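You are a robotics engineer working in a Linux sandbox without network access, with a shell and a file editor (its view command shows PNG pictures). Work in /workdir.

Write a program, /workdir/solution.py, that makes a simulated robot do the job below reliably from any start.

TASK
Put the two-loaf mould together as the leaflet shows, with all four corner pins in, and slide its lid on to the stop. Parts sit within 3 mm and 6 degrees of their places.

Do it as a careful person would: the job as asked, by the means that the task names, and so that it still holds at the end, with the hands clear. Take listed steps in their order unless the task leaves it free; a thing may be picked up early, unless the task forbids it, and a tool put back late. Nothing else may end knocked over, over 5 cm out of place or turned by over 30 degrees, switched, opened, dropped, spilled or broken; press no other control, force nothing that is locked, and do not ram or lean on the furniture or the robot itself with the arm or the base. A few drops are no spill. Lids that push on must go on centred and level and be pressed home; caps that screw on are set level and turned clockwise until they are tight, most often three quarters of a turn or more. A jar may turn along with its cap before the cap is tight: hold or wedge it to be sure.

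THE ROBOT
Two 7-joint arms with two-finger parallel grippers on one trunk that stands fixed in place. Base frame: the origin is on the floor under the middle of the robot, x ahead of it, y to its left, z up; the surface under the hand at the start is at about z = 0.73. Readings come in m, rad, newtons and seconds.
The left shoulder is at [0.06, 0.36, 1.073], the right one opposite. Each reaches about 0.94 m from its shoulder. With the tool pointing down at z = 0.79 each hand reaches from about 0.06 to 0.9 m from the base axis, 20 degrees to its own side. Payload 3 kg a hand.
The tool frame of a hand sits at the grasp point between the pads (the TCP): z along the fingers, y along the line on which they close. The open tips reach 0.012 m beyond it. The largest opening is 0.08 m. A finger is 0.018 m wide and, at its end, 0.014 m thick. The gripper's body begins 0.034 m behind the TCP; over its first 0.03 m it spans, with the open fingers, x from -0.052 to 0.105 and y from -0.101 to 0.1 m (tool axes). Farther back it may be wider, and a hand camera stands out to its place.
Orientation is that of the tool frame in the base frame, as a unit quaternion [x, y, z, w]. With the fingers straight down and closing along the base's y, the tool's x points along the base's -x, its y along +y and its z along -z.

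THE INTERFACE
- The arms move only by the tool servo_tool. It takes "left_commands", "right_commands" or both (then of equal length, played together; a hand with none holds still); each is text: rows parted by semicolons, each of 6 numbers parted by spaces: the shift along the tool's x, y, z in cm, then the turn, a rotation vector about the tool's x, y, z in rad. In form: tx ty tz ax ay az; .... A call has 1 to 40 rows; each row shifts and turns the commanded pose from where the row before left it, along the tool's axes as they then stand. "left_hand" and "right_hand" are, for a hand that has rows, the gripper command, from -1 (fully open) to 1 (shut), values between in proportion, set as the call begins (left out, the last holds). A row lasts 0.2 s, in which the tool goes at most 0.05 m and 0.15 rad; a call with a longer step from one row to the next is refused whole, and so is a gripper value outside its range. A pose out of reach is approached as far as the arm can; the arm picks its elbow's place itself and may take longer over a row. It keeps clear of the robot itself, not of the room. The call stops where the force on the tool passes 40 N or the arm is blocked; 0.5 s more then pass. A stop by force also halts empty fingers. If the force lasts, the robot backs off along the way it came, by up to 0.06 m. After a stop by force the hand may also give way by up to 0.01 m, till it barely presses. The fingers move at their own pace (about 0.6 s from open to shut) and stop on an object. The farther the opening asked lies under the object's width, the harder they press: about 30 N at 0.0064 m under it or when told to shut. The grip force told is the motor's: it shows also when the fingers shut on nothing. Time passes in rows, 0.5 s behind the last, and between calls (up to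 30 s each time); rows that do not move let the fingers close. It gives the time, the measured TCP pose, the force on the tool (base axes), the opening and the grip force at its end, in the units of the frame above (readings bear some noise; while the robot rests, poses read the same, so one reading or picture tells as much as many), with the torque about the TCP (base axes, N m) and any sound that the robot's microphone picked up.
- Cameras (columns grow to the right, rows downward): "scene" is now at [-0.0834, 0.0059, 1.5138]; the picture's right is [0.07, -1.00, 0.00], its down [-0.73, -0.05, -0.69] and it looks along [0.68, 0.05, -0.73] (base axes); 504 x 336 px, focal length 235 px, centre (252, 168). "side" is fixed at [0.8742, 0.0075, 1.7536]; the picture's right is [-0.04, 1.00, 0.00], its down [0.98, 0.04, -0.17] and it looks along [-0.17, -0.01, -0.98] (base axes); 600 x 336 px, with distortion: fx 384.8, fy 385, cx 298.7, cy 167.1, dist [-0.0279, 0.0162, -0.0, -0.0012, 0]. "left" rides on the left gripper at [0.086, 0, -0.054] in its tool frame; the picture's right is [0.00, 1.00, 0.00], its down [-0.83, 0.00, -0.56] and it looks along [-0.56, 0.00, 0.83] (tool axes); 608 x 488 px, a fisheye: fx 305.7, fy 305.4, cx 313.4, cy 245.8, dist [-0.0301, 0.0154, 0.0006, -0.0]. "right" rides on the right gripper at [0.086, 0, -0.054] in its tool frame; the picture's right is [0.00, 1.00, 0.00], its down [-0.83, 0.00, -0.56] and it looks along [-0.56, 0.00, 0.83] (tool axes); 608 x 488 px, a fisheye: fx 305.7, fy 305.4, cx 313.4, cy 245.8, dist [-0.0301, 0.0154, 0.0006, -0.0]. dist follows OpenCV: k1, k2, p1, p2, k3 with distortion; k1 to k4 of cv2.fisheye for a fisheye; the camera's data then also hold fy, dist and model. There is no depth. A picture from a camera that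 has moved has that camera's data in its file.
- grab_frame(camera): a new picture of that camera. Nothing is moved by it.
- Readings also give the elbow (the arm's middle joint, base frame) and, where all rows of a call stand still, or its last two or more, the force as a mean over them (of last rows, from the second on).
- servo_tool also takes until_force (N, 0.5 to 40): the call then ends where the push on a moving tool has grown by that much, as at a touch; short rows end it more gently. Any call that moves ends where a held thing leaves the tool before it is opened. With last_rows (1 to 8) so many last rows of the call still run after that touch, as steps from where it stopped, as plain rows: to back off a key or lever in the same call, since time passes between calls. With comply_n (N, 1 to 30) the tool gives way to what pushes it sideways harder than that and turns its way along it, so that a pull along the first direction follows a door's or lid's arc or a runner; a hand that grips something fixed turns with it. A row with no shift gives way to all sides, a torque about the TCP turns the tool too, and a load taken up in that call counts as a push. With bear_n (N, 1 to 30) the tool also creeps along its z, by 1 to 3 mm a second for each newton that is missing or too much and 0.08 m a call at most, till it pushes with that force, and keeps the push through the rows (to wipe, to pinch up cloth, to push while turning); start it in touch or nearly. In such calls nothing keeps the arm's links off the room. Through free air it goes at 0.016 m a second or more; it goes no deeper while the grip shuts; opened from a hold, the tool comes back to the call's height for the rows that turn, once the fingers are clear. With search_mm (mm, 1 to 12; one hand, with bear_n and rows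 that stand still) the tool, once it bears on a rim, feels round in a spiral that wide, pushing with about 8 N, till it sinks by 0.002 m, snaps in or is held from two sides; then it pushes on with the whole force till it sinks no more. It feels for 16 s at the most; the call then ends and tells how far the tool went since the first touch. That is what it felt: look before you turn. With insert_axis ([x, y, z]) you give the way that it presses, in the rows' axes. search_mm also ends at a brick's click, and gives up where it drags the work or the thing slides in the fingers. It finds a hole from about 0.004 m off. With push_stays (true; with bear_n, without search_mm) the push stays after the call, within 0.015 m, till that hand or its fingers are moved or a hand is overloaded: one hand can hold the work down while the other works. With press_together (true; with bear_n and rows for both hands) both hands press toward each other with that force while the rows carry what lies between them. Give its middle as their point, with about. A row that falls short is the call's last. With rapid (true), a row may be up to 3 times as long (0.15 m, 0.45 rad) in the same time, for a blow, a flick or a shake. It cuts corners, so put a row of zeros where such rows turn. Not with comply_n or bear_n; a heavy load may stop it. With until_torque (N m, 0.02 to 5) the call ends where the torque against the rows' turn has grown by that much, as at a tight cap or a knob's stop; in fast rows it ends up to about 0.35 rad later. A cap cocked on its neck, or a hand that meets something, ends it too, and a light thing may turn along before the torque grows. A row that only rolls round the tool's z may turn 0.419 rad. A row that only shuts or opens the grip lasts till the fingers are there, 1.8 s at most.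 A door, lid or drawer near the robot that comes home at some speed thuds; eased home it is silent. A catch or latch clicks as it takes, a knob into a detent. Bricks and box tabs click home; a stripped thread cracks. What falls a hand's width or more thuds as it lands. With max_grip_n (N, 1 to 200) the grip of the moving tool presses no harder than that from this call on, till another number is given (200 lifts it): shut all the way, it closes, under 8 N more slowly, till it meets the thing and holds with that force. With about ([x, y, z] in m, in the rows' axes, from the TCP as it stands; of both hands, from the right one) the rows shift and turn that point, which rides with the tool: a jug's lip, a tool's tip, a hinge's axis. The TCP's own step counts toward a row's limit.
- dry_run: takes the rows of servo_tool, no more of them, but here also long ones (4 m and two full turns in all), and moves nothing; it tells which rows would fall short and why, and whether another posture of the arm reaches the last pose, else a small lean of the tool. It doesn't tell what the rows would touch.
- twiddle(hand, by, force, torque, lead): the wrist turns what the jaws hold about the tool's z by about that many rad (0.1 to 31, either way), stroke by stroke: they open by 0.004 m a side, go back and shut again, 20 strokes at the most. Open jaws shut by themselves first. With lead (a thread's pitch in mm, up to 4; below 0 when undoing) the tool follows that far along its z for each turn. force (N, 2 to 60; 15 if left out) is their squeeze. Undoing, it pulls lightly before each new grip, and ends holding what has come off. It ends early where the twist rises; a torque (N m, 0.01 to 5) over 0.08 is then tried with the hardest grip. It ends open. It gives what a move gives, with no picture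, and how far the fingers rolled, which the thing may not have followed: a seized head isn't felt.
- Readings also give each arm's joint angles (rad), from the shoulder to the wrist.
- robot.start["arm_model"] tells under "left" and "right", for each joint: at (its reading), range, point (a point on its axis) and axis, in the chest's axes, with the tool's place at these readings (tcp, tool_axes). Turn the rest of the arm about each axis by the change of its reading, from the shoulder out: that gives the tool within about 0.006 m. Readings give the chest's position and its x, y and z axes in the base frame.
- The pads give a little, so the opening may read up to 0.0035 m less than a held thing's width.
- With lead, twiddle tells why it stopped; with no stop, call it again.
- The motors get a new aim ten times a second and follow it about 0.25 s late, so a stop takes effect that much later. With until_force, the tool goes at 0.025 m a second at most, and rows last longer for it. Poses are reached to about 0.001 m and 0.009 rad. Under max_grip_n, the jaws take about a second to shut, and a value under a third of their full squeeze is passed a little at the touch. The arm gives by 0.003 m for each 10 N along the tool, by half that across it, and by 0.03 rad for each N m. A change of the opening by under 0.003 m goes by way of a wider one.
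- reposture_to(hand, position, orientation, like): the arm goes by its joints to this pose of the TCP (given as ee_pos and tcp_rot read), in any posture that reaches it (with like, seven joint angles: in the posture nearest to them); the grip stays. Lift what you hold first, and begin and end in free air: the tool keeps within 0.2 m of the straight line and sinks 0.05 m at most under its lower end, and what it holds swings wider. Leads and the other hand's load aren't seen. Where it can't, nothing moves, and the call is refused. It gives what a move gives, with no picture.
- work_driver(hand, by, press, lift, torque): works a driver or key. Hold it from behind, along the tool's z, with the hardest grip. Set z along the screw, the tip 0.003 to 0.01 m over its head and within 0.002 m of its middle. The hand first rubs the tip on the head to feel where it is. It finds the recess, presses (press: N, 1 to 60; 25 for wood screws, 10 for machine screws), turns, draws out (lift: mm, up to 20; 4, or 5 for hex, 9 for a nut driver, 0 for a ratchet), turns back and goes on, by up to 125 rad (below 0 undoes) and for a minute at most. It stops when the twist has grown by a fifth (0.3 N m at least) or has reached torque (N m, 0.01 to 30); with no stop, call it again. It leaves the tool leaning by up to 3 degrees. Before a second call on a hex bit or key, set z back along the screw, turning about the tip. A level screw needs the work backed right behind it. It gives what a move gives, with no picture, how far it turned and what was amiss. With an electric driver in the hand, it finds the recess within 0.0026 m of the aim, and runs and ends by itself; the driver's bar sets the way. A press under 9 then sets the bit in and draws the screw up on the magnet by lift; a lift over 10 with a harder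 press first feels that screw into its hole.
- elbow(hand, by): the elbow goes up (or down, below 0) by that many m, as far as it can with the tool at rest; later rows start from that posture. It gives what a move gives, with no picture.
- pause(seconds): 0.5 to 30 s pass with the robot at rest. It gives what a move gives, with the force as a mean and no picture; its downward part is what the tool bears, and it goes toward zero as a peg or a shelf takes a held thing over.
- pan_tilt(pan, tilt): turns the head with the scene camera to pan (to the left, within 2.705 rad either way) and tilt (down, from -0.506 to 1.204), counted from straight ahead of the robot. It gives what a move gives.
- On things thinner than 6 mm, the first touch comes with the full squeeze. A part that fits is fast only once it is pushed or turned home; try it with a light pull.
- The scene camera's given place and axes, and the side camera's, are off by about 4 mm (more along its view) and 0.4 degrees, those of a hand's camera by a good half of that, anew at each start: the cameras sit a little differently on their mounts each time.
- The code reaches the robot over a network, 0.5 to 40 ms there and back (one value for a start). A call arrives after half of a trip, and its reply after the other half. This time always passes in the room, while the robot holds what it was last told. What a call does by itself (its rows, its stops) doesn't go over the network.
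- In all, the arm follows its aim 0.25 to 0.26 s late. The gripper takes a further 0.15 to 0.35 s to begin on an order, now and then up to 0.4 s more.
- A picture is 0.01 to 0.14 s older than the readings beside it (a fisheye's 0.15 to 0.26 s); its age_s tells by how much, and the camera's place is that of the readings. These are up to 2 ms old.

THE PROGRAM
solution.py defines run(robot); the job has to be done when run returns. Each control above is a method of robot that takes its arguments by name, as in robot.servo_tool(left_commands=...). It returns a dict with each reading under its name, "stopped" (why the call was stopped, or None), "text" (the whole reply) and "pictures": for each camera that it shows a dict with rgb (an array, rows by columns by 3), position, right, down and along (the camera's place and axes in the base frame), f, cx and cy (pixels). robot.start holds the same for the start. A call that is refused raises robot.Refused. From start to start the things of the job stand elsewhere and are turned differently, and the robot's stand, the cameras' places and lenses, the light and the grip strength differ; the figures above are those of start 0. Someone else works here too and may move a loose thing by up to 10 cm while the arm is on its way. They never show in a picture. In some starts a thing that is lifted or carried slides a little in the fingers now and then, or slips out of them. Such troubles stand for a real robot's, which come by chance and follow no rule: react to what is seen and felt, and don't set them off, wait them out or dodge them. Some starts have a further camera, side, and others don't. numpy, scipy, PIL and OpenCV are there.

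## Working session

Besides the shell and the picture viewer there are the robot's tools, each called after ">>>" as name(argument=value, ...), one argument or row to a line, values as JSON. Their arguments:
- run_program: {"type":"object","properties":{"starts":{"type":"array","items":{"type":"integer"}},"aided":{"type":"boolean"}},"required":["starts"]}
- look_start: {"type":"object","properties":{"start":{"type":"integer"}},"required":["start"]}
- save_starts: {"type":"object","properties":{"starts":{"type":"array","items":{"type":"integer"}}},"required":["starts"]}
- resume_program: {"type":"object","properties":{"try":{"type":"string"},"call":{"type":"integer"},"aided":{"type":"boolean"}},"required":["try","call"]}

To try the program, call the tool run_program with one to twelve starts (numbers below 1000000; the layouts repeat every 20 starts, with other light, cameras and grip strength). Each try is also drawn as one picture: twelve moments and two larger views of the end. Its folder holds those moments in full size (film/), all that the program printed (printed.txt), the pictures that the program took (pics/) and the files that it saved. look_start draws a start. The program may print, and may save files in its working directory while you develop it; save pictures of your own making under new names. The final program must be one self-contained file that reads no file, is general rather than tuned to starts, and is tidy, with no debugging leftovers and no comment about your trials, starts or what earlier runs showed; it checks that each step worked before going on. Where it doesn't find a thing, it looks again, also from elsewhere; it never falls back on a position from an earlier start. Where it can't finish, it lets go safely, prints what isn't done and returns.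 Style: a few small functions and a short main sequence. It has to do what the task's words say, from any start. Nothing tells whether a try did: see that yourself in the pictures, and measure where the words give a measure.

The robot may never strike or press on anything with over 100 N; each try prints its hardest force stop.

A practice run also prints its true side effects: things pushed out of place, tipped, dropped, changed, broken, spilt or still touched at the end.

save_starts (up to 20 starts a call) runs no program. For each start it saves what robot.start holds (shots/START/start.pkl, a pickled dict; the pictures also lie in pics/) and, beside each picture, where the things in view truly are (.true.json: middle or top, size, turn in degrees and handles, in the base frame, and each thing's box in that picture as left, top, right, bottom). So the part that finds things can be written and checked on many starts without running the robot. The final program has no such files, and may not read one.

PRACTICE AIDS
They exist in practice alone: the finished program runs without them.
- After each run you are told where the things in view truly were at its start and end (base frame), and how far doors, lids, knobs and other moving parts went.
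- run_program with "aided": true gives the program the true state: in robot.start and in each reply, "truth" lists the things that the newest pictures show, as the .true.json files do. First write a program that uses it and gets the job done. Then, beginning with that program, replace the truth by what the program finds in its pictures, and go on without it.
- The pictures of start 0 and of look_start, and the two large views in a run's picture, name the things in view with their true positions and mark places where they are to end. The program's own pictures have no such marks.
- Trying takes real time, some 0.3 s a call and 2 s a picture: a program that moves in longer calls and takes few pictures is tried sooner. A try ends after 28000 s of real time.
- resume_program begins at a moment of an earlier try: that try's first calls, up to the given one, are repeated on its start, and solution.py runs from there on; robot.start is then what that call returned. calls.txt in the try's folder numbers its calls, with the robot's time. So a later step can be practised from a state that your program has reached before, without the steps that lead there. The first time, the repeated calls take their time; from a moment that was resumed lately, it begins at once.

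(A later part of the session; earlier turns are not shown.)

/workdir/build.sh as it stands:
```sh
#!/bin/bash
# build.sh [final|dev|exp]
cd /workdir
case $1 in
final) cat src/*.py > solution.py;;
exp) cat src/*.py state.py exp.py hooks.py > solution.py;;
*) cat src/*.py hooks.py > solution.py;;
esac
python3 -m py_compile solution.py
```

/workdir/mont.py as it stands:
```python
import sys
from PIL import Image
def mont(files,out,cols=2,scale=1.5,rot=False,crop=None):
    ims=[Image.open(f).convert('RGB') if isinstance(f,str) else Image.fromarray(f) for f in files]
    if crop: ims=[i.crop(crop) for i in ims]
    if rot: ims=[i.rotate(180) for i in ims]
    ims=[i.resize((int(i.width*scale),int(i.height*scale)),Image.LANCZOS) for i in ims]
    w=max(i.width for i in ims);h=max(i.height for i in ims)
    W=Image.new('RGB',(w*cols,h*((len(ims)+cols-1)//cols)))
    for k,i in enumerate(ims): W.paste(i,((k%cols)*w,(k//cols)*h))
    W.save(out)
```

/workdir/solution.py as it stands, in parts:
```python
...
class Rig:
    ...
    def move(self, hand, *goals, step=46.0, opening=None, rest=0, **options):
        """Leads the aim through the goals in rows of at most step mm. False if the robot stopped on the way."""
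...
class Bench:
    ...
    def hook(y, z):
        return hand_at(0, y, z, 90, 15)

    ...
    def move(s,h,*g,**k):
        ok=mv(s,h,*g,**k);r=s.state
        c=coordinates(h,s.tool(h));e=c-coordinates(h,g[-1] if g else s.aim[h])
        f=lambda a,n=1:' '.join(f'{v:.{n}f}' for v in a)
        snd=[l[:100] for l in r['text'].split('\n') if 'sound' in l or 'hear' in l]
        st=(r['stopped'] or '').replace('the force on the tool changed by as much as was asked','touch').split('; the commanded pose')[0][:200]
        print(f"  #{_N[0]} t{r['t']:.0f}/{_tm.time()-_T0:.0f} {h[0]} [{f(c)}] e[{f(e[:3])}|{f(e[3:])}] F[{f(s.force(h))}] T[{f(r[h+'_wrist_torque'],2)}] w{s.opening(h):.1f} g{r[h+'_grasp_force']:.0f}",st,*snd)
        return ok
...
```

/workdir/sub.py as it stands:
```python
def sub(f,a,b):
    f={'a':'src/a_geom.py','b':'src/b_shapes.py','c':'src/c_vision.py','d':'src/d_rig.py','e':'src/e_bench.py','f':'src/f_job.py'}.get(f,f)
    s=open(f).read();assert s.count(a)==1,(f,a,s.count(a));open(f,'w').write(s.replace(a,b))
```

```bash
cd /workdir && for s in 108 93 95; do echo "== $s"; grep -n -B2 -A2 "40 N\|force on\|blocked\|halt" runs/030_start$s/printed.txt | cut -c1-260 | head -12; done; sed -n 64,92p runs/030_start93/printed.txt | cut -c1-200; cat ev.sh
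```

```text
== 108
60-  #36 t67/104 r [817.2 -91.5 768.9 7.2 -15.2 -0.0] e[0.3 -0.0 -1.1|0.1 -0.2 -0.0] F[-0.4 -0.3 0.5] T[-0.03 0.02 0.02] w60.6 g0 
61-  #37 t68/105 r [817.4 -91.5 769.9 7.2 -15.1 -0.0] e[0.5 -0.0 -0.1|0.1 -0.1 -0.0] F[-0.2 0.1 0.4] T[-0.01 0.02 0.03] w60.6 g0 
62:  #38 t69/107 r [817.6 -91.6 760.2 7.2 -15.1 0.1] e[0.7 -0.1 6.2|0.1 -0.1 0.1] F[-1.0 -0.7 0.7] T[-0.02 0.00 -0.03] w60.6 g0 stopped in row 5 (right hand): the force on the tool passed its limit at 40 N (the readings are from after the stop)
63-  #39 t71/111 r [805.3 -92.4 759.0 7.4 -15.5 -0.1] e[1.3 0.7 4.8|0.4 -0.5 -0.1] F[1.2 -0.5 7.8] T[0.03 -0.04 -0.02] w60.6 g0 
64-  #40 t75/120 r [591.6 -30.8 758.8 0.1 -15.7 -0.0] e[2.6 -0.8 4.6|0.1 -0.7 -0.0] F[5.3 -1.9 8.5] T[-0.09 -0.06 0.04] w60.6 g1 
== 93
56-  #30 t55/91 r [778.4 -72.1 770.8 -2.8 -15.2 0.1] e[0.0 0.6 0.8|0.0 -0.2 0.1] F[0.7 0.6 0.1] T[-0.02 0.02 -0.01] w59.8 g0 
57-  #31 t56/92 r [777.6 -72.2 769.9 -2.8 -15.2 0.1] e[-0.8 0.5 -0.1|0.0 -0.2 0.1] F[0.6 0.1 -0.6] T[-0.02 -0.01 0.00] w59.8 g0 
58:  #32 t57/94 r [777.7 -73.1 760.3 -2.8 -15.2 0.1] e[-0.7 -0.4 6.3|0.0 -0.2 0.1] F[-0.3 -0.5 0.5] T[-0.03 0.02 0.01] w59.8 g0 stopped in row 5 (right hand): the force on the tool passed its limit at 40 N (the readings are from after the stop)
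59-  #33 t59/99 r [768.6 -71.3 759.5 -2.7 -15.4 0.0] e[3.2 0.8 5.2|0.2 -0.4 0.0] F[2.6 -0.7 12.2] T[-0.07 -0.28 0.02] w59.8 g0 
60-  #34 t62/107 r [591.0 -33.9 758.8 -0.2 -15.6 0.0] e[2.0 0.1 4.5|-0.2 -0.6 0.0] F[5.1 -1.1 5.5] T[-0.09 -0.04 -0.06] w60.0 g0 
== 95
44-  #25 t48/81 r [778.8 -86.9 770.6 5.8 -15.1 0.2] e[-1.1 -0.3 0.6|-0.1 -0.1 0.2] F[-0.3 -0.6 1.0] T[0.02 0.01 -0.01] w60.2 g0 
45-  #26 t49/82 r [779.7 -86.6 769.8 5.8 -15.1 0.2] e[-0.2 0.0 -0.2|-0.1 -0.1 0.2] F[0.0 -1.1 0.6] T[-0.01 0.01 -0.05] w60.2 g0 
46:  #27 t50/84 r [780.2 -85.4 760.2 5.8 -15.1 0.0] e[0.3 1.2 6.2|-0.0 -0.1 0.0] F[0.1 -0.8 0.9] T[-0.01 0.01 -0.02] w60.2 g0 stopped in row 5 (right hand): the force on the tool passed its limit at 40 N (the readings are from after the stop)
47-  #28 t52/88 r [769.9 -86.1 759.4 5.9 -15.4 0.0] e[3.0 1.8 5.2|0.1 -0.4 0.0] F[3.0 0.4 6.8] T[-0.26 -0.17 0.15] w60.2 g1 
48-  #29 t56/97 r [592.5 -62.3 758.7 0.4 -15.6 -0.0] e[3.5 -0.4 4.5|0.4 -0.6 -0.0] F[4.6 -1.3 8.9] T[-0.08 -0.11 0.08] w60.2 g0 
      TRUE white nozzle [657. 480. 750.] yaw -90.0 tilt 90
    refine base 0.85 [ 2.5  -0.21  0.    0.    0.   -0.07] -> [631.79 -36.47 -90.07]
  #38 t68/120 r [469.2 -419.6 992.2 0.2 -0.1 0.1] e[-0.8 0.4 2.2|0.2 -0.1 0.1] F[-0.4 0.1 0.4] T[0.00 0.01 -0.01] w60.0 g0 
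  #39 t71/126 l [758.8 -34.7 909.9 -0.2 -7.9 0.1] e[-3.0 1.9 -0.1|-0.2 0.0 0.1] F[0.3 1.5 -2.6] T[-0.01 0.01 -0.02] w43.8 g28 
  #40 t74/129 l [761.5 -34.7 863.2 -0.4 -7.8 0.1] e[-0.3 1.9 59.9|-0.3 0.1 0.1] F[-0.2 0.2 -0.1] T[-0.02 -0.02 0.01] w0.0 g21 stopped in row 12 (left hand): the held thing left the tool heard: thud
  !TROUBLE the left hand was stopped on its way
== recover lid
  #41 t76/131 l [762.0 -35.8 863.0 -0.4 -7.8 0.1] e[0.5 -1.1 -0.2|0.0 0.0 0.0] F[-0.7 0.2 1.3] T[0.00 0.01 -0.02] w62.3 g0 
  #42 t77/132 l [761.6 -36.4 902.5 -0.2 -7.7 0.2] e[0.1 -1.7 -0.7|0.1 0.1 0.1] F[0.3 -0.1 -0.9] T[-0.02 0.02 0.00] w62.3 g0 
  shot 6 left #44
      TRUE black sliding lid [760. -36. 747.] yaw -91.0 tilt 0
    refine lid 0.81 [-0.78 -1.92  0.    0.    0.   -0.74] -> [759.87 -35.85 -90.81]
  #45 t82/138 l [761.4 -36.2 818.2 -0.8 -8.1 -0.1] e[1.5 -0.3 0.7|0.0 -0.1 -0.1] F[0.4 0.3 0.8] T[0.02 0.03 0.03] w62.3 g0 
  shot 7 left #47
    refine lid 0.91 [-0.23  0.22  0.    0.    0.    0.04] -> [760.09 -35.63 -90.77]
  #48 t86/144 l [760.7 -36.1 787.2 -0.8 -8.1 -0.1] e[0.6 -0.5 -0.3|-0.0 -0.1 -0.1] F[0.1 0.0 -0.6] T[-0.02 0.04 -0.02] w62.3 g0 
  #49 t88/145 l [760.6 -36.9 757.8 -0.8 -8.1 -0.1] e[0.5 -1.3 0.3|-0.0 -0.1 -0.1] F[-0.8 0.2 1.3] T[-0.03 0.01 0.01] w62.3 g0 
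  #50 t89/148 l [760.6 -36.5 757.8 -0.7 -8.1 -0.1] e[0.5 -0.9 0.3|0.1 -0.1 -0.1] F[0.9 0.0 -0.3] T[-0.16 -0.11 0.01] w43.8 g29 
  #51 t92/154 l [759.9 -36.5 909.6 -0.7 -8.0 0.0] e[-0.2 -0.9 -0.4|0.1 -0.0 0.0] F[0.4 -0.2 -3.9] T[-0.01 0.04 0.01] w43.8 g29 
  #52 t95/158 l [660.5 230.1 909.0 0.0 -8.3 -0.1] e[-0.0 0.1 -1.0|0.0 -0.1 -0.1] F[-0.7 -0.9 -2.9] T[0.06 0.00 0.00] w43.8 g29 
  #53 t96/160 l [660.9 229.4 889.9 0.0 -8.3 0.0] e[0.4 -0.6 0.1|0.0 -0.1 -0.0] F[0.4 0.3 -2.9] T[0.01 -0.01 -0.01] w43.8 g29 
  #54 t98/164 l [762.1 -36.1 910.0 0.0 -8.3 0.0] e[-0.2 0.5 0.0|0.1 -0.1 0.0] F[0.8 0.7 -2.3] T[-0.04 0.00 -0.01] w43.8 g29 
  #55 t103/172 l [763.0 -37.2 802.6 0.0 -8.3 -0.1] e[0.7 -0.6 -0.2|0.1 -0.1 -0.1] F[0.0 0.2 -2.6] T[0.05 0.00 0.01] w43.8 g29 
  #56 t106/177 l [762.6 -37.4 757.8 0.0 -8.3 -0.1] e[0.3 -0.8 8.0|0.1 -0.1 -0.1] F[0.7 -0.4 -2.7] T[-0.01 0.00 0.03] w43.8 g29 stopped in row 14 (left hand): touch
   lead [ 0.8   0.33 -0.  ]
  #57 t108/179 l [762.8 -37.1 758.1 0.0 -8.0 -0.1] e[0.2 0.3 0.3|-0.0 0.2 0.0] F[-0.8 -0.4 -0.1] T[0.01 0.00 0.03] w62.0 g0 
  #58 t109/180 l [761.8 -36.3 818.3 0.0 -7.9 0.0] e[-0.8 1.1 0.5|-0.0 0.4 0.1] F[0.1 0.6 0.1] T[-0.03 0.02 0.02] w62.0 g0 
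  shot 8 left #60
    refine lid 0.91 [0.49 0.41 0.   0.   0.   0.01] -> [762.19 -37.13 -90.06]
#!/bin/bash
# ev.sh run: notable events per start
for d in runs/$1*; do echo "--- $d $(grep -c '^== install' $d/printed.txt) installs, $(grep '^  #' $d/printed.txt | tail -1 | cut -d' ' -f3,4)"; grep -n -E '!|EXC|Error|Trouble|Stopped:|sound|hear' $d/printed.txt | cut -c1-190 | head -${2:-14}; done
```

```bash
cd /workdir && python3 - <<'E'
from sub import sub
sub('f',"rig.move('right', base.pose @ hook(-30, 8), step=4, until_force=6)","rig.move('right', base.pose @ hook(-30, 8), step=2, until_force=6)")
E
./build.sh final && awk 'length>120{print FILENAME": "FNR}' solution.py; wc -l solution.py; tail -20 solution.py; rm -rf src_031; cp -r src src_031
```

```text
1071 solution.py
    held = {part.bearer: part for part in bench.parts if part.bearer in HANDS and rig.holds(part.bearer, part.width)}
    for hand in sorted(HANDS, key=lambda hand: hand in held):
        with suppress(Trouble, rig.robot.Refused):
            if hand in held:
                set_down(bench, held[hand])
            park(rig, hand)


def run(robot):
    bench = Bench(robot)
    try:
        survey(bench, 'right', -170, {bench.base: (16, -90), bench.lid: (8, -90), bench.block: (0, 0)})
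        park(bench.rig, 'right')
        survey(bench, 'left', 140, {bench.rack: (0, 0)})
        make_room(bench)
        for part in bench.parts:
            install(bench, part)
    except (Trouble, robot.Refused) as trouble:
        print(f'Stopped: {trouble}. Not in place:', ', '.join(p.name for p in bench.parts if not p.in_place()))
    withdraw(bench)
```

>>> run_program(
  starts=[168,109,110,111,112,113,114,115,116,117,118,119],
)

```text
start 168: the program ran to its end; ended at 525 s after 305 calls; force stops 0; side effects: none; picture: runs/031_start168/film.png
truly, at the start (base frame, m): black mould base middle [0.846, -0.087, 0.738], turned -83.0 degrees; black sliding lid middle [0.692, -0.009, 0.747], turned -92.0 degrees; long mould side middle [0.714, 0.227, 0.776], turned 3.0 degrees; short mould end middle [0.624, 0.153, 0.775], turned 3.0 degrees; long mould side middle [0.712, 0.271, 0.776], turned 3.0 degrees; short mould end middle [0.812, 0.162, 0.775], turned 3.0 degrees; copper divider middle [0.717, 0.166, 0.769], turned 3.0 degrees; brass corner pin middle [0.601, -0.29, 0.771], turned -69.0 degrees; brass corner pin middle [0.643, -0.274, 0.771], turned -69.0 degrees; brass corner pin middle [0.685, -0.257, 0.771], turned -69.0 degrees; brass corner pin middle [0.727, -0.241, 0.771], turned -69.0 degrees; pin holder middle [0.664, -0.266, 0.752], turned 21.0 degrees; slotted holder middle [0.715, 0.21, 0.745], turned 3.0 degrees; red press bar middle [0.75, 0.338, 0.76], turned 0.0 degrees; white nozzle middle [0.657, 0.48, 0.75], turned -90.0 degrees; grey clamp plate middle [0.75, 0.406, 0.76], turned 0.0 degrees
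truly, at the end (base frame, m): black mould base middle [0.631, -0.041, 0.738], turned -90.0 degrees; black sliding lid middle [0.629, -0.041, 0.825], turned -90.0 degrees; long mould side middle [0.669, -0.041, 0.776], turned 90.0 degrees; short mould end middle [0.63, 0.072, 0.775], turned -180.0 degrees; long mould side middle [0.592, -0.041, 0.776], turned -90.0 degrees; short mould end middle [0.631, -0.155, 0.775], turned 0.0 degrees; copper divider middle [0.631, -0.041, 0.78], turned 0.0 degrees; brass corner pin middle [0.663, 0.076, 0.77], turned 0.0 degrees; brass corner pin middle [0.597, 0.076, 0.77], turned 1.0 degrees; brass corner pin middle [0.665, -0.158, 0.77], turned 0.0 degrees; brass corner pin middle [0.597, -0.159, 0.77], turned 0.0 degrees; white nozzle middle [0.657, 0.48, 0.75], turned -90.0 degrees; pin holder middle [0.666, -0.305, 0.752], turned 22.0 degrees; white nozzle middle [0.657, 0.535, 0.75], turned -90.0 degrees; grey clamp plate middle [0.75, 0.406, 0.76], turned 0.0 degrees; red press bar middle [0.75, 0.338, 0.76], turned 0.0 degrees

start 109: the program ran to its end; ended at 505 s after 285 calls; force stops 0; side effects: none; picture: runs/031_start109/film.png
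truly, at the start (base frame, m): black mould base middle [0.816, -0.075, 0.738], turned -84.0 degrees; black sliding lid middle [0.63, -0.051, 0.747], turned -93.0 degrees; long mould side middle [0.746, 0.208, 0.776], turned 12.0 degrees; short mould end middle [0.669, 0.121, 0.775], turned 12.0 degrees; long mould side middle [0.738, 0.251, 0.776], turned 12.0 degrees; short mould end middle [0.853, 0.159, 0.775], turned 12.0 degrees; copper divider middle [0.759, 0.148, 0.769], turned 12.0 degrees; brass corner pin middle [0.719, -0.298, 0.771], turned -78.0 degrees; brass corner pin middle [0.763, -0.289, 0.771], turned -78.0 degrees; brass corner pin middle [0.807, -0.28, 0.771], turned -78.0 degrees; brass corner pin middle [0.851, -0.271, 0.771], turned -78.0 degrees; red press bar middle [0.75, 0.338, 0.76], turned 0.0 degrees; slotted holder middle [0.75, 0.192, 0.745], turned 12.0 degrees; grey clamp plate middle [0.75, 0.406, 0.76], turned 0.0 degrees; pin holder middle [0.785, -0.285, 0.752], turned 12.0 degrees; white nozzle middle [0.657, 0.48, 0.75], turned -90.0 degrees
truly, at the end (base frame, m): black mould base middle [0.632, -0.065, 0.738], turned -90.0 degrees; black sliding lid middle [0.631, -0.066, 0.825], turned -90.0 degrees; long mould side middle [0.671, -0.065, 0.776], turned 90.0 degrees; short mould end middle [0.633, 0.048, 0.775], turned 180.0 degrees; long mould side middle [0.594, -0.065, 0.776], turned -90.0 degrees; short mould end middle [0.632, -0.179, 0.775], turned 0.0 degrees; copper divider middle [0.632, -0.066, 0.78], turned 0.0 degrees; brass corner pin middle [0.668, 0.052, 0.77], turned 0.0 degrees; brass corner pin middle [0.6, 0.052, 0.77], turned 0.0 degrees; brass corner pin middle [0.666, -0.183, 0.77], turned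 -1.0 degrees; brass corner pin middle [0.598, -0.182, 0.77], turned 0.0 degrees; white nozzle middle [0.657, 0.48, 0.75], turned -90.0 degrees; white nozzle middle [0.657, 0.535, 0.75], turned -90.0 degrees; grey clamp plate middle [0.75, 0.406, 0.76], turned 0.0 degrees; red press bar middle [0.75, 0.338, 0.76], turned 0.0 degrees; ribbed drying board middle [0.75, 0.44, 0.742], turned -90.0 degrees

start 110: the program ran to its end; ended at 522 s after 297 calls; force stops 0; side effects: none; picture: runs/031_start110/film.png
truly, at the start (base frame, m): black mould base middle [0.815, -0.08, 0.738], turned -97.0 degrees; black sliding lid middle [0.647, -0.115, 0.747], turned -94.0 degrees; long mould side middle [0.811, 0.194, 0.776], turned 5.0 degrees; short mould end middle [0.723, 0.116, 0.775], turned 5.0 degrees; long mould side middle [0.808, 0.237, 0.776], turned 5.0 degrees; short mould end middle [0.911, 0.131, 0.775], turned 5.0 degrees; copper divider middle [0.816, 0.132, 0.769], turned 5.0 degrees; brass corner pin middle [0.621, -0.279, 0.771], turned -102.0 degrees; brass corner pin middle [0.665, -0.288, 0.771], turned -102.0 degrees; brass corner pin middle [0.709, -0.297, 0.771], turned -102.0 degrees; brass corner pin middle [0.753, -0.306, 0.771], turned -102.0 degrees; pin holder middle [0.687, -0.292, 0.752], turned -12.0 degrees; red press bar middle [0.75, 0.338, 0.76], turned 0.0 degrees; slotted holder middle [0.813, 0.177, 0.745], turned 5.0 degrees; grey clamp plate middle [0.75, 0.406, 0.76], turned 0.0 degrees; white nozzle middle [0.657, 0.48, 0.75], turned -90.0 degrees
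truly, at the end (base frame, m): black mould base middle [0.633, -0.066, 0.738], turned -90.0 degrees; black sliding lid middle [0.633, -0.065, 0.825], turned -90.0 degrees; long mould side middle [0.672, -0.065, 0.776], turned 90.0 degrees; short mould end middle [0.633, 0.048, 0.775], turned 180.0 degrees; long mould side middle [0.594, -0.065, 0.776], turned -90.0 degrees; short mould end middle [0.633, -0.179, 0.775], turned 0.0 degrees; copper divider middle [0.634, -0.066, 0.78], turned 0.0 degrees; brass corner pin middle [0.668, 0.052, 0.77], turned 0.0 degrees; brass corner pin middle [0.6, 0.052, 0.77], turned 0.0 degrees; brass corner pin middle [0.666, -0.183, 0.77], turned -1.0 degrees; brass corner pin middle [0.599, -0.183, 0.77], turned 0.0 degrees; white nozzle middle [0.657, 0.48, 0.75], turned -90.0 degrees; white nozzle middle [0.657, 0.535, 0.75], turned -90.0 degrees; pin holder middle [0.687, -0.292, 0.752], turned -11.0 degrees; grey clamp plate middle [0.75, 0.406, 0.76], turned 0.0 degrees; red press bar middle [0.75, 0.338, 0.76], turned 0.0 degrees

start 111: the program ran to its end; ended at 539 s after 319 calls; force stops 0; side effects: none; picture: runs/031_start111/film.png
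truly, at the start (base frame, m): black mould base middle [0.84, -0.095, 0.738], turned -74.0 degrees; black sliding lid middle [0.643, -0.118, 0.747], turned -80.0 degrees; long mould side middle [0.746, 0.222, 0.776], turned 1.0 degrees; short mould end middle [0.654, 0.151, 0.775], turned 1.0 degrees; long mould side middle [0.746, 0.266, 0.776], turned 1.0 degrees; short mould end middle [0.842, 0.154, 0.775], turned 1.0 degrees; copper divider middle [0.748, 0.16, 0.769], turned 1.0 degrees; brass corner pin middle [0.628, -0.33, 0.771], turned -89.0 degrees; brass corner pin middle [0.673, -0.33, 0.771], turned -89.0 degrees; brass corner pin middle [0.718, -0.329, 0.771], turned -89.0 degrees; brass corner pin middle [0.763, -0.329, 0.771], turned -89.0 degrees; red press bar middle [0.75, 0.338, 0.76], turned 0.0 degrees; slotted holder middle [0.747, 0.205, 0.745], turned 1.0 degrees; grey clamp plate middle [0.75, 0.406, 0.76], turned 0.0 degrees; white nozzle middle [0.657, 0.48, 0.75], turned -90.0 degrees; ribbed drying board middle [0.75, 0.44, 0.742], turned -90.0 degrees
truly, at the end (base frame, m): black mould base middle [0.631, -0.038, 0.738], turned -90.0 degrees; black sliding lid middle [0.631, -0.038, 0.825], turned -90.0 degrees; long mould side middle [0.67, -0.037, 0.776], turned 90.0 degrees; short mould end middle [0.631, 0.076, 0.775], turned 180.0 degrees; long mould side middle [0.592, -0.037, 0.776], turned -90.0 degrees; short mould end middle [0.631, -0.151, 0.775], turned 0.0 degrees; copper divider middle [0.631, -0.038, 0.78], turned 0.0 degrees; brass corner pin middle [0.666, 0.08, 0.77], turned 0.0 degrees; brass corner pin middle [0.597, 0.08, 0.77], turned 0.0 degrees; brass corner pin middle [0.665, -0.155, 0.77], turned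 0.0 degrees; brass corner pin middle [0.597, -0.155, 0.77], turned 0.0 degrees; white nozzle middle [0.657, 0.48, 0.75], turned -90.0 degrees; pin holder middle [0.694, -0.33, 0.752], turned 0.0 degrees; grey clamp plate middle [0.75, 0.406, 0.76], turned 0.0 degrees; red press bar middle [0.75, 0.338, 0.76], turned 0.0 degrees; ribbed drying board middle [0.75, 0.44, 0.742], turned -90.0 degrees

start 112: the program ran to its end; ended at 187 s after 106 calls; force stops 0; side effects: none; picture: runs/031_start112/film.png
truly, at the start (base frame, m): black mould base middle [0.811, -0.075, 0.738], turned -94.0 degrees; black sliding lid middle [0.658, -0.075, 0.747], turned -95.0 degrees; long mould side middle [0.81, 0.218, 0.776], turned 6.0 degrees; short mould end middle [0.723, 0.139, 0.775], turned 6.0 degrees; long mould side middle [0.805, 0.262, 0.776], turned 6.0 degrees; short mould end middle [0.91, 0.158, 0.775], turned 6.0 degrees; copper divider middle [0.816, 0.157, 0.769], turned 6.0 degrees; brass corner pin middle [0.756, -0.279, 0.771], turned -100.0 degrees; brass corner pin middle [0.8, -0.286, 0.771], turned -100.0 degrees; brass corner pin middle [0.845, -0.294, 0.771], turned -100.0 degrees; brass corner pin middle [0.889, -0.301, 0.771], turned -100.0 degrees; red press bar middle [0.75, 0.338, 0.76], turned 0.0 degrees; slotted holder middle [0.811, 0.202, 0.745], turned 6.0 degrees; grey clamp plate middle [0.75, 0.406, 0.76], turned 0.0 degrees; ribbed drying board middle [0.75, 0.44, 0.742], turned -90.0 degrees; white nozzle middle [0.657, 0.48, 0.75], turned -90.0 degrees
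truly, at the end (base frame, m): black mould base middle [0.633, -0.046, 0.738], turned -90.0 degrees; black sliding lid middle [0.763, -0.045, 0.747], turned -90.0 degrees; long mould side middle [0.672, -0.045, 0.776], turned 90.0 degrees; short mould end middle [0.729, 0.079, 0.745], turned -11.0 degrees; long mould side middle [0.594, -0.046, 0.776], turned -90.0 degrees; short mould end middle [0.91, 0.158, 0.775], turned 6.0 degrees; copper divider middle [0.816, 0.157, 0.769], turned 6.0 degrees; brass corner pin middle [0.756, -0.279, 0.771], turned -100.0 degrees; brass corner pin middle [0.8, -0.286, 0.771], turned -100.0 degrees; brass corner pin middle [0.845, -0.294, 0.771], turned -100.0 degrees; brass corner pin middle [0.889, -0.301, 0.771], turned -100.0 degrees; white nozzle middle [0.657, 0.48, 0.75], turned -90.0 degrees; white nozzle middle [0.657, 0.535, 0.75], turned -90.0 degrees; grey clamp plate middle [0.75, 0.406, 0.76], turned 0.0 degrees; red press bar middle [0.75, 0.338, 0.76], turned 0.0 degrees; ribbed drying board middle [0.75, 0.44, 0.742], turned -90.0 degrees
Stopped: the left end is lost. Not in place: left end, right end, pin 1, pin 2, pin 3, pin 4, divider, lid

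start 113: the program ran to its end; ended at 671 s after 368 calls; force stops 0; side effects: none; picture: runs/031_start113/film.png
truly, at the start (base frame, m): black mould base middle [0.808, -0.075, 0.738], turned -93.0 degrees; black sliding lid middle [0.643, -0.029, 0.747], turned -83.0 degrees; long mould side middle [0.797, 0.217, 0.776], turned 1.0 degrees; short mould end middle [0.704, 0.145, 0.775], turned 1.0 degrees; long mould side middle [0.797, 0.261, 0.776], turned 1.0 degrees; short mould end middle [0.892, 0.148, 0.775], turned 1.0 degrees; copper divider middle [0.798, 0.155, 0.769], turned 1.0 degrees; brass corner pin middle [0.627, -0.291, 0.771], turned -90.0 degrees; brass corner pin middle [0.672, -0.291, 0.771], turned -90.0 degrees; brass corner pin middle [0.717, -0.291, 0.771], turned -90.0 degrees; brass corner pin middle [0.762, -0.29, 0.771], turned -90.0 degrees; pin holder middle [0.695, -0.291, 0.752], turned 0.0 degrees; red press bar middle [0.75, 0.338, 0.76], turned 0.0 degrees; grey clamp plate middle [0.75, 0.406, 0.76], turned 0.0 degrees; white nozzle middle [0.657, 0.48, 0.75], turned -90.0 degrees; slotted holder middle [0.798, 0.2, 0.745], turned 1.0 degrees
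truly, at the end (base frame, m): black mould base middle [0.632, -0.032, 0.738], turned -90.0 degrees; black sliding lid middle [0.632, -0.031, 0.825], turned -90.0 degrees; long mould side middle [0.67, -0.032, 0.776], turned 90.0 degrees; short mould end middle [0.632, 0.081, 0.775], turned 180.0 degrees; long mould side middle [0.593, -0.032, 0.776], turned -90.0 degrees; short mould end middle [0.631, -0.146, 0.775], turned 0.0 degrees; copper divider middle [0.632, -0.032, 0.78], turned 0.0 degrees; brass corner pin middle [0.666, 0.085, 0.77], turned 0.0 degrees; brass corner pin middle [0.599, 0.086, 0.77], turned 0.0 degrees; brass corner pin middle [0.665, -0.15, 0.77], turned -28.0 degrees; brass corner pin middle [0.598, -0.149, 0.77], turned -1.0 degrees; white nozzle middle [0.657, 0.48, 0.75], turned -90.0 degrees; white nozzle middle [0.657, 0.535, 0.75], turned -90.0 degrees; pin holder middle [0.695, -0.327, 0.752], turned 1.0 degrees; grey clamp plate middle [0.75, 0.406, 0.76], turned 0.0 degrees; red press bar middle [0.75, 0.338, 0.76], turned 0.0 degrees

start 114: the program ran to its end; ended at 525 s after 298 calls; force stops 0; side effects: none; picture: runs/031_start114/film.png
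truly, at the start (base frame, m): black mould base middle [0.82, -0.08, 0.738], turned -103.0 degrees; black sliding lid middle [0.63, -0.02, 0.747], turned -87.0 degrees; long mould side middle [0.734, 0.226, 0.776], turned -1.0 degrees; short mould end middle [0.639, 0.157, 0.775], turned -1.0 degrees; long mould side middle [0.735, 0.27, 0.776], turned -1.0 degrees; short mould end middle [0.827, 0.155, 0.775], turned -1.0 degrees; copper divider middle [0.733, 0.164, 0.769], turned -1.0 degrees; brass corner pin middle [0.614, -0.292, 0.771], turned -92.0 degrees; brass corner pin middle [0.659, -0.294, 0.771], turned -92.0 degrees; brass corner pin middle [0.704, -0.295, 0.771], turned -92.0 degrees; brass corner pin middle [0.749, -0.297, 0.771], turned -92.0 degrees; slotted holder middle [0.734, 0.209, 0.745], turned -1.0 degrees; red press bar middle [0.75, 0.338, 0.76], turned 0.0 degrees; grey clamp plate middle [0.75, 0.406, 0.76], turned 0.0 degrees; pin holder middle [0.681, -0.294, 0.752], turned -2.0 degrees; ribbed drying board middle [0.75, 0.44, 0.742], turned -90.0 degrees
truly, at the end (base frame, m): black mould base middle [0.63, -0.031, 0.738], turned -90.0 degrees; black sliding lid middle [0.628, -0.031, 0.825], turned -90.0 degrees; long mould side middle [0.668, -0.03, 0.776], turned 90.0 degrees; short mould end middle [0.63, 0.083, 0.775], turned 180.0 degrees; long mould side middle [0.591, -0.03, 0.776], turned -90.0 degrees; short mould end middle [0.63, -0.144, 0.775], turned 0.0 degrees; copper divider middle [0.63, -0.031, 0.78], turned 0.0 degrees; brass corner pin middle [0.663, 0.086, 0.77], turned 0.0 degrees; brass corner pin middle [0.596, 0.087, 0.77], turned -1.0 degrees; brass corner pin middle [0.663, -0.148, 0.77], turned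 0.0 degrees; brass corner pin middle [0.596, -0.148, 0.77], turned 0.0 degrees; white nozzle middle [0.657, 0.48, 0.75], turned -90.0 degrees; pin holder middle [0.681, -0.295, 0.752], turned -2.0 degrees; white nozzle middle [0.657, 0.535, 0.75], turned -90.0 degrees; grey clamp plate middle [0.75, 0.406, 0.76], turned 0.0 degrees; red press bar middle [0.75, 0.338, 0.76], turned 0.0 degrees

start 115: the program ran to its end; ended at 495 s after 278 calls; force stops 0; side effects: none; picture: runs/031_start115/film.png
truly, at the start (base frame, m): black mould base middle [0.809, -0.083, 0.738], turned -84.0 degrees; black sliding lid middle [0.641, -0.051, 0.747], turned -83.0 degrees; long mould side middle [0.787, 0.203, 0.776], turned -7.0 degrees; short mould end middle [0.685, 0.145, 0.775], turned -7.0 degrees; long mould side middle [0.793, 0.247, 0.776], turned -7.0 degrees; short mould end middle [0.872, 0.122, 0.775], turned -7.0 degrees; copper divider middle [0.78, 0.142, 0.769], turned -7.0 degrees; brass corner pin middle [0.679, -0.328, 0.771], turned -74.0 degrees; brass corner pin middle [0.722, -0.316, 0.771], turned -74.0 degrees; brass corner pin middle [0.766, -0.304, 0.771], turned -74.0 degrees; brass corner pin middle [0.809, -0.292, 0.771], turned -74.0 degrees; red press bar middle [0.75, 0.338, 0.76], turned 0.0 degrees; grey clamp plate middle [0.75, 0.406, 0.76], turned 0.0 degrees; white nozzle middle [0.657, 0.48, 0.75], turned -90.0 degrees; slotted holder middle [0.785, 0.186, 0.745], turned -7.0 degrees; ribbed drying board middle [0.75, 0.44, 0.742], turned -90.0 degrees
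truly, at the end (base frame, m): black mould base middle [0.632, -0.06, 0.738], turned -90.0 degrees; black sliding lid middle [0.632, -0.06, 0.825], turned -90.0 degrees; long mould side middle [0.671, -0.06, 0.776], turned 90.0 degrees; short mould end middle [0.633, 0.053, 0.775], turned 180.0 degrees; long mould side middle [0.593, -0.059, 0.776], turned -90.0 degrees; short mould end middle [0.631, -0.174, 0.775], turned -1.0 degrees; copper divider middle [0.632, -0.06, 0.78], turned 0.0 degrees; brass corner pin middle [0.666, 0.057, 0.77], turned -1.0 degrees; brass corner pin middle [0.599, 0.057, 0.77], turned -1.0 degrees; brass corner pin middle [0.665, -0.178, 0.77], turned 0.0 degrees; brass corner pin middle [0.597, -0.177, 0.77], turned 0.0 degrees; white nozzle middle [0.657, 0.48, 0.75], turned -90.0 degrees; white nozzle middle [0.657, 0.535, 0.75], turned -90.0 degrees; grey clamp plate middle [0.75, 0.406, 0.76], turned 0.0 degrees; red press bar middle [0.75, 0.338, 0.76], turned 0.0 degrees; ribbed drying board middle [0.75, 0.44, 0.742], turned -90.0 degrees

start 116: the program ran to its end; ended at 526 s after 305 calls; force stops 0; side effects: none; picture: runs/031_start116/film.png
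truly, at the start (base frame, m): black mould base middle [0.81, -0.072, 0.738], turned -95.0 degrees; black sliding lid middle [0.657, -0.1, 0.747], turned -89.0 degrees; long mould side middle [0.782, 0.204, 0.776], turned -5.0 degrees; short mould end middle [0.683, 0.142, 0.775], turned -5.0 degrees; long mould side middle [0.786, 0.248, 0.776], turned -5.0 degrees; short mould end middle [0.87, 0.127, 0.775], turned -5.0 degrees; copper divider middle [0.777, 0.143, 0.769], turned -5.0 degrees; brass corner pin middle [0.756, -0.265, 0.771], turned -92.0 degrees; brass corner pin middle [0.801, -0.266, 0.771], turned -92.0 degrees; brass corner pin middle [0.846, -0.267, 0.771], turned -92.0 degrees; brass corner pin middle [0.891, -0.268, 0.771], turned -92.0 degrees; red press bar middle [0.75, 0.338, 0.76], turned 0.0 degrees; grey clamp plate middle [0.75, 0.406, 0.76], turned 0.0 degrees; slotted holder middle [0.781, 0.188, 0.745], turned -5.0 degrees; white nozzle middle [0.657, 0.48, 0.75], turned -90.0 degrees; ribbed drying board middle [0.75, 0.44, 0.742], turned -90.0 degrees
truly, at the end (base frame, m): black mould base middle [0.631, -0.053, 0.738], turned -90.0 degrees; black sliding lid middle [0.633, -0.055, 0.825], turned -90.0 degrees; long mould side middle [0.67, -0.053, 0.776], turned 90.0 degrees; short mould end middle [0.632, 0.06, 0.775], turned 180.0 degrees; long mould side middle [0.592, -0.053, 0.776], turned -90.0 degrees; short mould end middle [0.631, -0.167, 0.775], turned 0.0 degrees; copper divider middle [0.631, -0.054, 0.78], turned 0.0 degrees; brass corner pin middle [0.666, 0.064, 0.77], turned 0.0 degrees; brass corner pin middle [0.598, 0.064, 0.77], turned 0.0 degrees; brass corner pin middle [0.665, -0.171, 0.77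], turned -1.0 degrees; brass corner pin middle [0.597, -0.17, 0.77], turned -1.0 degrees; white nozzle middle [0.657, 0.48, 0.75], turned -90.0 degrees; white nozzle middle [0.657, 0.535, 0.75], turned -90.0 degrees; grey clamp plate middle [0.75, 0.406, 0.76], turned 0.0 degrees; red press bar middle [0.75, 0.338, 0.76], turned 0.0 degrees; ribbed drying board middle [0.75, 0.44, 0.742], turned -90.0 degrees

start 117: the program ran to its end; ended at 491 s after 273 calls; force stops 0; side effects: none; picture: runs/031_start117/film.png
truly, at the start (base frame, m): black mould base middle [0.83, -0.083, 0.738], turned -89.0 degrees; black sliding lid middle [0.632, -0.04, 0.747], turned -94.0 degrees; long mould side middle [0.753, 0.22, 0.776], turned -7.0 degrees; short mould end middle [0.651, 0.162, 0.775], turned -7.0 degrees; long mould side middle [0.759, 0.263, 0.776], turned -7.0 degrees; short mould end middle [0.838, 0.138, 0.775], turned -7.0 degrees; copper divider middle [0.746, 0.158, 0.769], turned -7.0 degrees; brass corner pin middle [0.672, -0.327, 0.771], turned -92.0 degrees; brass corner pin middle [0.717, -0.329, 0.771], turned -92.0 degrees; brass corner pin middle [0.762, -0.331, 0.771], turned -92.0 degrees; brass corner pin middle [0.807, -0.332, 0.771], turned -92.0 degrees; slotted holder middle [0.751, 0.203, 0.745], turned -7.0 degrees; red press bar middle [0.75, 0.338, 0.76], turned 0.0 degrees; grey clamp plate middle [0.75, 0.406, 0.76], turned 0.0 degrees; white nozzle middle [0.657, 0.48, 0.75], turned -90.0 degrees; ribbed drying board middle [0.75, 0.44, 0.742], turned -90.0 degrees
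truly, at the end (base frame, m): black mould base middle [0.632, -0.045, 0.738], turned -90.0 degrees; black sliding lid middle [0.634, -0.044, 0.825], turned -89.0 degrees; long mould side middle [0.671, -0.044, 0.776], turned 90.0 degrees; short mould end middle [0.632, 0.069, 0.775], turned -180.0 degrees; long mould side middle [0.593, -0.045, 0.776], turned -90.0 degrees; short mould end middle [0.633, -0.158, 0.775], turned 0.0 degrees; copper divider middle [0.632, -0.045, 0.78], turned 1.0 degrees; brass corner pin middle [0.666, 0.073, 0.77], turned 0.0 degrees; brass corner pin middle [0.598, 0.073, 0.77], turned 0.0 degrees; brass corner pin middle [0.667, -0.162, 0.77], turned 1.0 degrees; brass corner pin middle [0.599, -0.162, 0.77], turned 0.0 degrees; white nozzle middle [0.657, 0.48, 0.75], turned -90.0 degrees; white nozzle middle [0.657, 0.535, 0.75], turned -90.0 degrees; grey clamp plate middle [0.75, 0.406, 0.76], turned 0.0 degrees; red press bar middle [0.75, 0.338, 0.76], turned 0.0 degrees; pin holder middle [0.74, -0.33, 0.752], turned -2.0 degrees

start 118: the program ran to its end; ended at 490 s after 269 calls; force stops 0; side effects: none; picture: runs/031_start118/film.png
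truly, at the start (base frame, m): black mould base middle [0.837, -0.052, 0.738], turned -90.0 degrees; black sliding lid middle [0.656, -0.032, 0.747], turned -107.0 degrees; long mould side middle [0.737, 0.215, 0.776], turned -4.0 degrees; short mould end middle [0.638, 0.152, 0.775], turned -4.0 degrees; long mould side middle [0.74, 0.259, 0.776], turned -4.0 degrees; short mould end middle [0.826, 0.139, 0.775], turned -4.0 degrees; copper divider middle [0.733, 0.154, 0.769], turned -4.0 degrees; brass corner pin middle [0.672, -0.292, 0.771], turned -82.0 degrees; brass corner pin middle [0.716, -0.286, 0.771], turned -82.0 degrees; brass corner pin middle [0.761, -0.28, 0.771], turned -82.0 degrees; brass corner pin middle [0.805, -0.274, 0.771], turned -82.0 degrees; slotted holder middle [0.736, 0.198, 0.745], turned -4.0 degrees; red press bar middle [0.75, 0.338, 0.76], turned 0.0 degrees; pin holder middle [0.739, -0.283, 0.752], turned 8.0 degrees; grey clamp plate middle [0.75, 0.406, 0.76], turned 0.0 degrees; white nozzle middle [0.657, 0.48, 0.75], turned -90.0 degrees
truly, at the end (base frame, m): black mould base middle [0.632, -0.039, 0.738], turned -89.0 degrees; black sliding lid middle [0.633, -0.038, 0.825], turned -89.0 degrees; long mould side middle [0.67, -0.038, 0.776], turned 91.0 degrees; short mould end middle [0.631, 0.075, 0.775], turned -179.0 degrees; long mould side middle [0.593, -0.039, 0.776], turned -89.0 degrees; short mould end middle [0.633, -0.152, 0.775], turned 1.0 degrees; copper divider middle [0.632, -0.039, 0.78], turned 1.0 degrees; brass corner pin middle [0.665, 0.079, 0.77], turned 1.0 degrees; brass corner pin middle [0.597, 0.079, 0.77], turned 1.0 degrees; brass corner pin middle [0.667, -0.156, 0.77], turned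 1.0 degrees; brass corner pin middle [0.599, -0.156, 0.77], turned 2.0 degrees; white nozzle middle [0.657, 0.48, 0.75], turned -90.0 degrees; white nozzle middle [0.657, 0.535, 0.75], turned -90.0 degrees; grey clamp plate middle [0.75, 0.406, 0.76], turned 0.0 degrees; red press bar middle [0.75, 0.338, 0.76], turned 0.0 degrees; ribbed drying board middle [0.75, 0.44, 0.742], turned -90.0 degrees

start 119: the program ran to its end; ended at 485 s after 267 calls; force stops 0; side effects: none; picture: runs/031_start119/film.png
truly, at the start (base frame, m): black mould base middle [0.833, -0.086, 0.738], turned -71.0 degrees; black sliding lid middle [0.655, -0.095, 0.747], turned -84.0 degrees; long mould side middle [0.721, 0.216, 0.776], turned -4.0 degrees; short mould end middle [0.622, 0.153, 0.775], turned -4.0 degrees; long mould side middle [0.724, 0.26, 0.776], turned -4.0 degrees; short mould end middle [0.81, 0.14, 0.775], turned -4.0 degrees; copper divider middle [0.717, 0.154, 0.769], turned -4.0 degrees; brass corner pin middle [0.663, -0.321, 0.771], turned -92.0 degrees; brass corner pin middle [0.708, -0.323, 0.771], turned -92.0 degrees; brass corner pin middle [0.753, -0.325, 0.771], turned -92.0 degrees; brass corner pin middle [0.798, -0.326, 0.771], turned -92.0 degrees; pin holder middle [0.73, -0.324, 0.752], turned -2.0 degrees; white nozzle middle [0.657, 0.535, 0.75], turned -90.0 degrees; white nozzle middle [0.657, 0.48, 0.75], turned -90.0 degrees; steel barrel middle [0.78, 0.925, 0.776], turned -90.0 degrees; brass thumb nut middle [0.765, 0.48, 0.75], turned -90.0 degrees
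truly, at the end (base frame, m): black mould base middle [0.631, -0.046, 0.738], turned -89.0 degrees; black sliding lid middle [0.631, -0.045, 0.825], turned -90.0 degrees; long mould side middle [0.67, -0.045, 0.776], turned 91.0 degrees; short mould end middle [0.629, 0.068, 0.775], turned -179.0 degrees; long mould side middle [0.592, -0.045, 0.776], turned -89.0 degrees; short mould end middle [0.632, -0.159, 0.775], turned 0.0 degrees; copper divider middle [0.631, -0.046, 0.78], turned 0.0 degrees; brass corner pin middle [0.663, 0.072, 0.77], turned 1.0 degrees; brass corner pin middle [0.595, 0.071, 0.77], turned 1.0 degrees; brass corner pin middle [0.666, -0.163, 0.77], turned 1.0 degrees; brass corner pin middle [0.598, -0.163, 0.77], turned 0.0 degrees; white nozzle middle [0.657, 0.48, 0.75], turned -90.0 degrees; white nozzle middle [0.657, 0.535, 0.75], turned -90.0 degrees; grey clamp plate middle [0.75, 0.406, 0.76], turned 0.0 degrees; pin holder middle [0.73, -0.324, 0.752], turned -2.0 degrees; red press bar middle [0.75, 0.338, 0.76], turned 0.0 degrees
```

```bash
cd /workdir; ls runs/031_start112/pics | grep png | tail -12; sed -n 78,106p runs/031_start112/calls.txt | tr '\n' ';'; python3 -c "
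from mont import mont;import glob
F=sorted(glob.glob('runs/031_start112/pics/*left.png'))[-8:-2];print(F)
mont(F,'o.png',3,0.85,None)"
```

```text
051_left.png
056_left.png
070_left.png
078_left.png
083_left.png
093_left.png
103_left.png
108_left.png
120_left.png
124_left.png
127_left.png
130_left.png
78 143.7 s servo_tool;79 145.4 s servo_tool;80 146.7 s pause;81 146.7 s grab_frame;82 150.1 s servo_tool;83 153.2 s servo_tool;84 154.5 s pause;85 154.5 s grab_frame;86 156.5 s servo_tool;87 157.2 s servo_tool;88 158.0 s servo_tool;89 159.9 s servo_tool;90 160.8 s servo_tool;91 163.2 s servo_tool;92 164.3 s servo_tool;93 165.7 s servo_tool;94 168.8 s servo_tool;95 170.1 s pause;96 170.1 s grab_frame;97 175.8 s servo_tool;98 177.1 s pause;99 177.1 s grab_frame;100 178.8 s servo_tool;101 180.1 s pause;102 180.1 s grab_frame;103 181.9 s servo_tool;104 183.3 s pause;105 183.3 s grab_frame;106 186.8 s servo_tool;['runs/031_start112/pics/083_left.png', 'runs/031_start112/pics/093_left.png', 'runs/031_start112/pics/103_left.png', 'runs/031_start112/pics/108_left.png', 'runs/031_start112/pics/120_left.png', 'runs/031_start112/pics/124_left.png']
```

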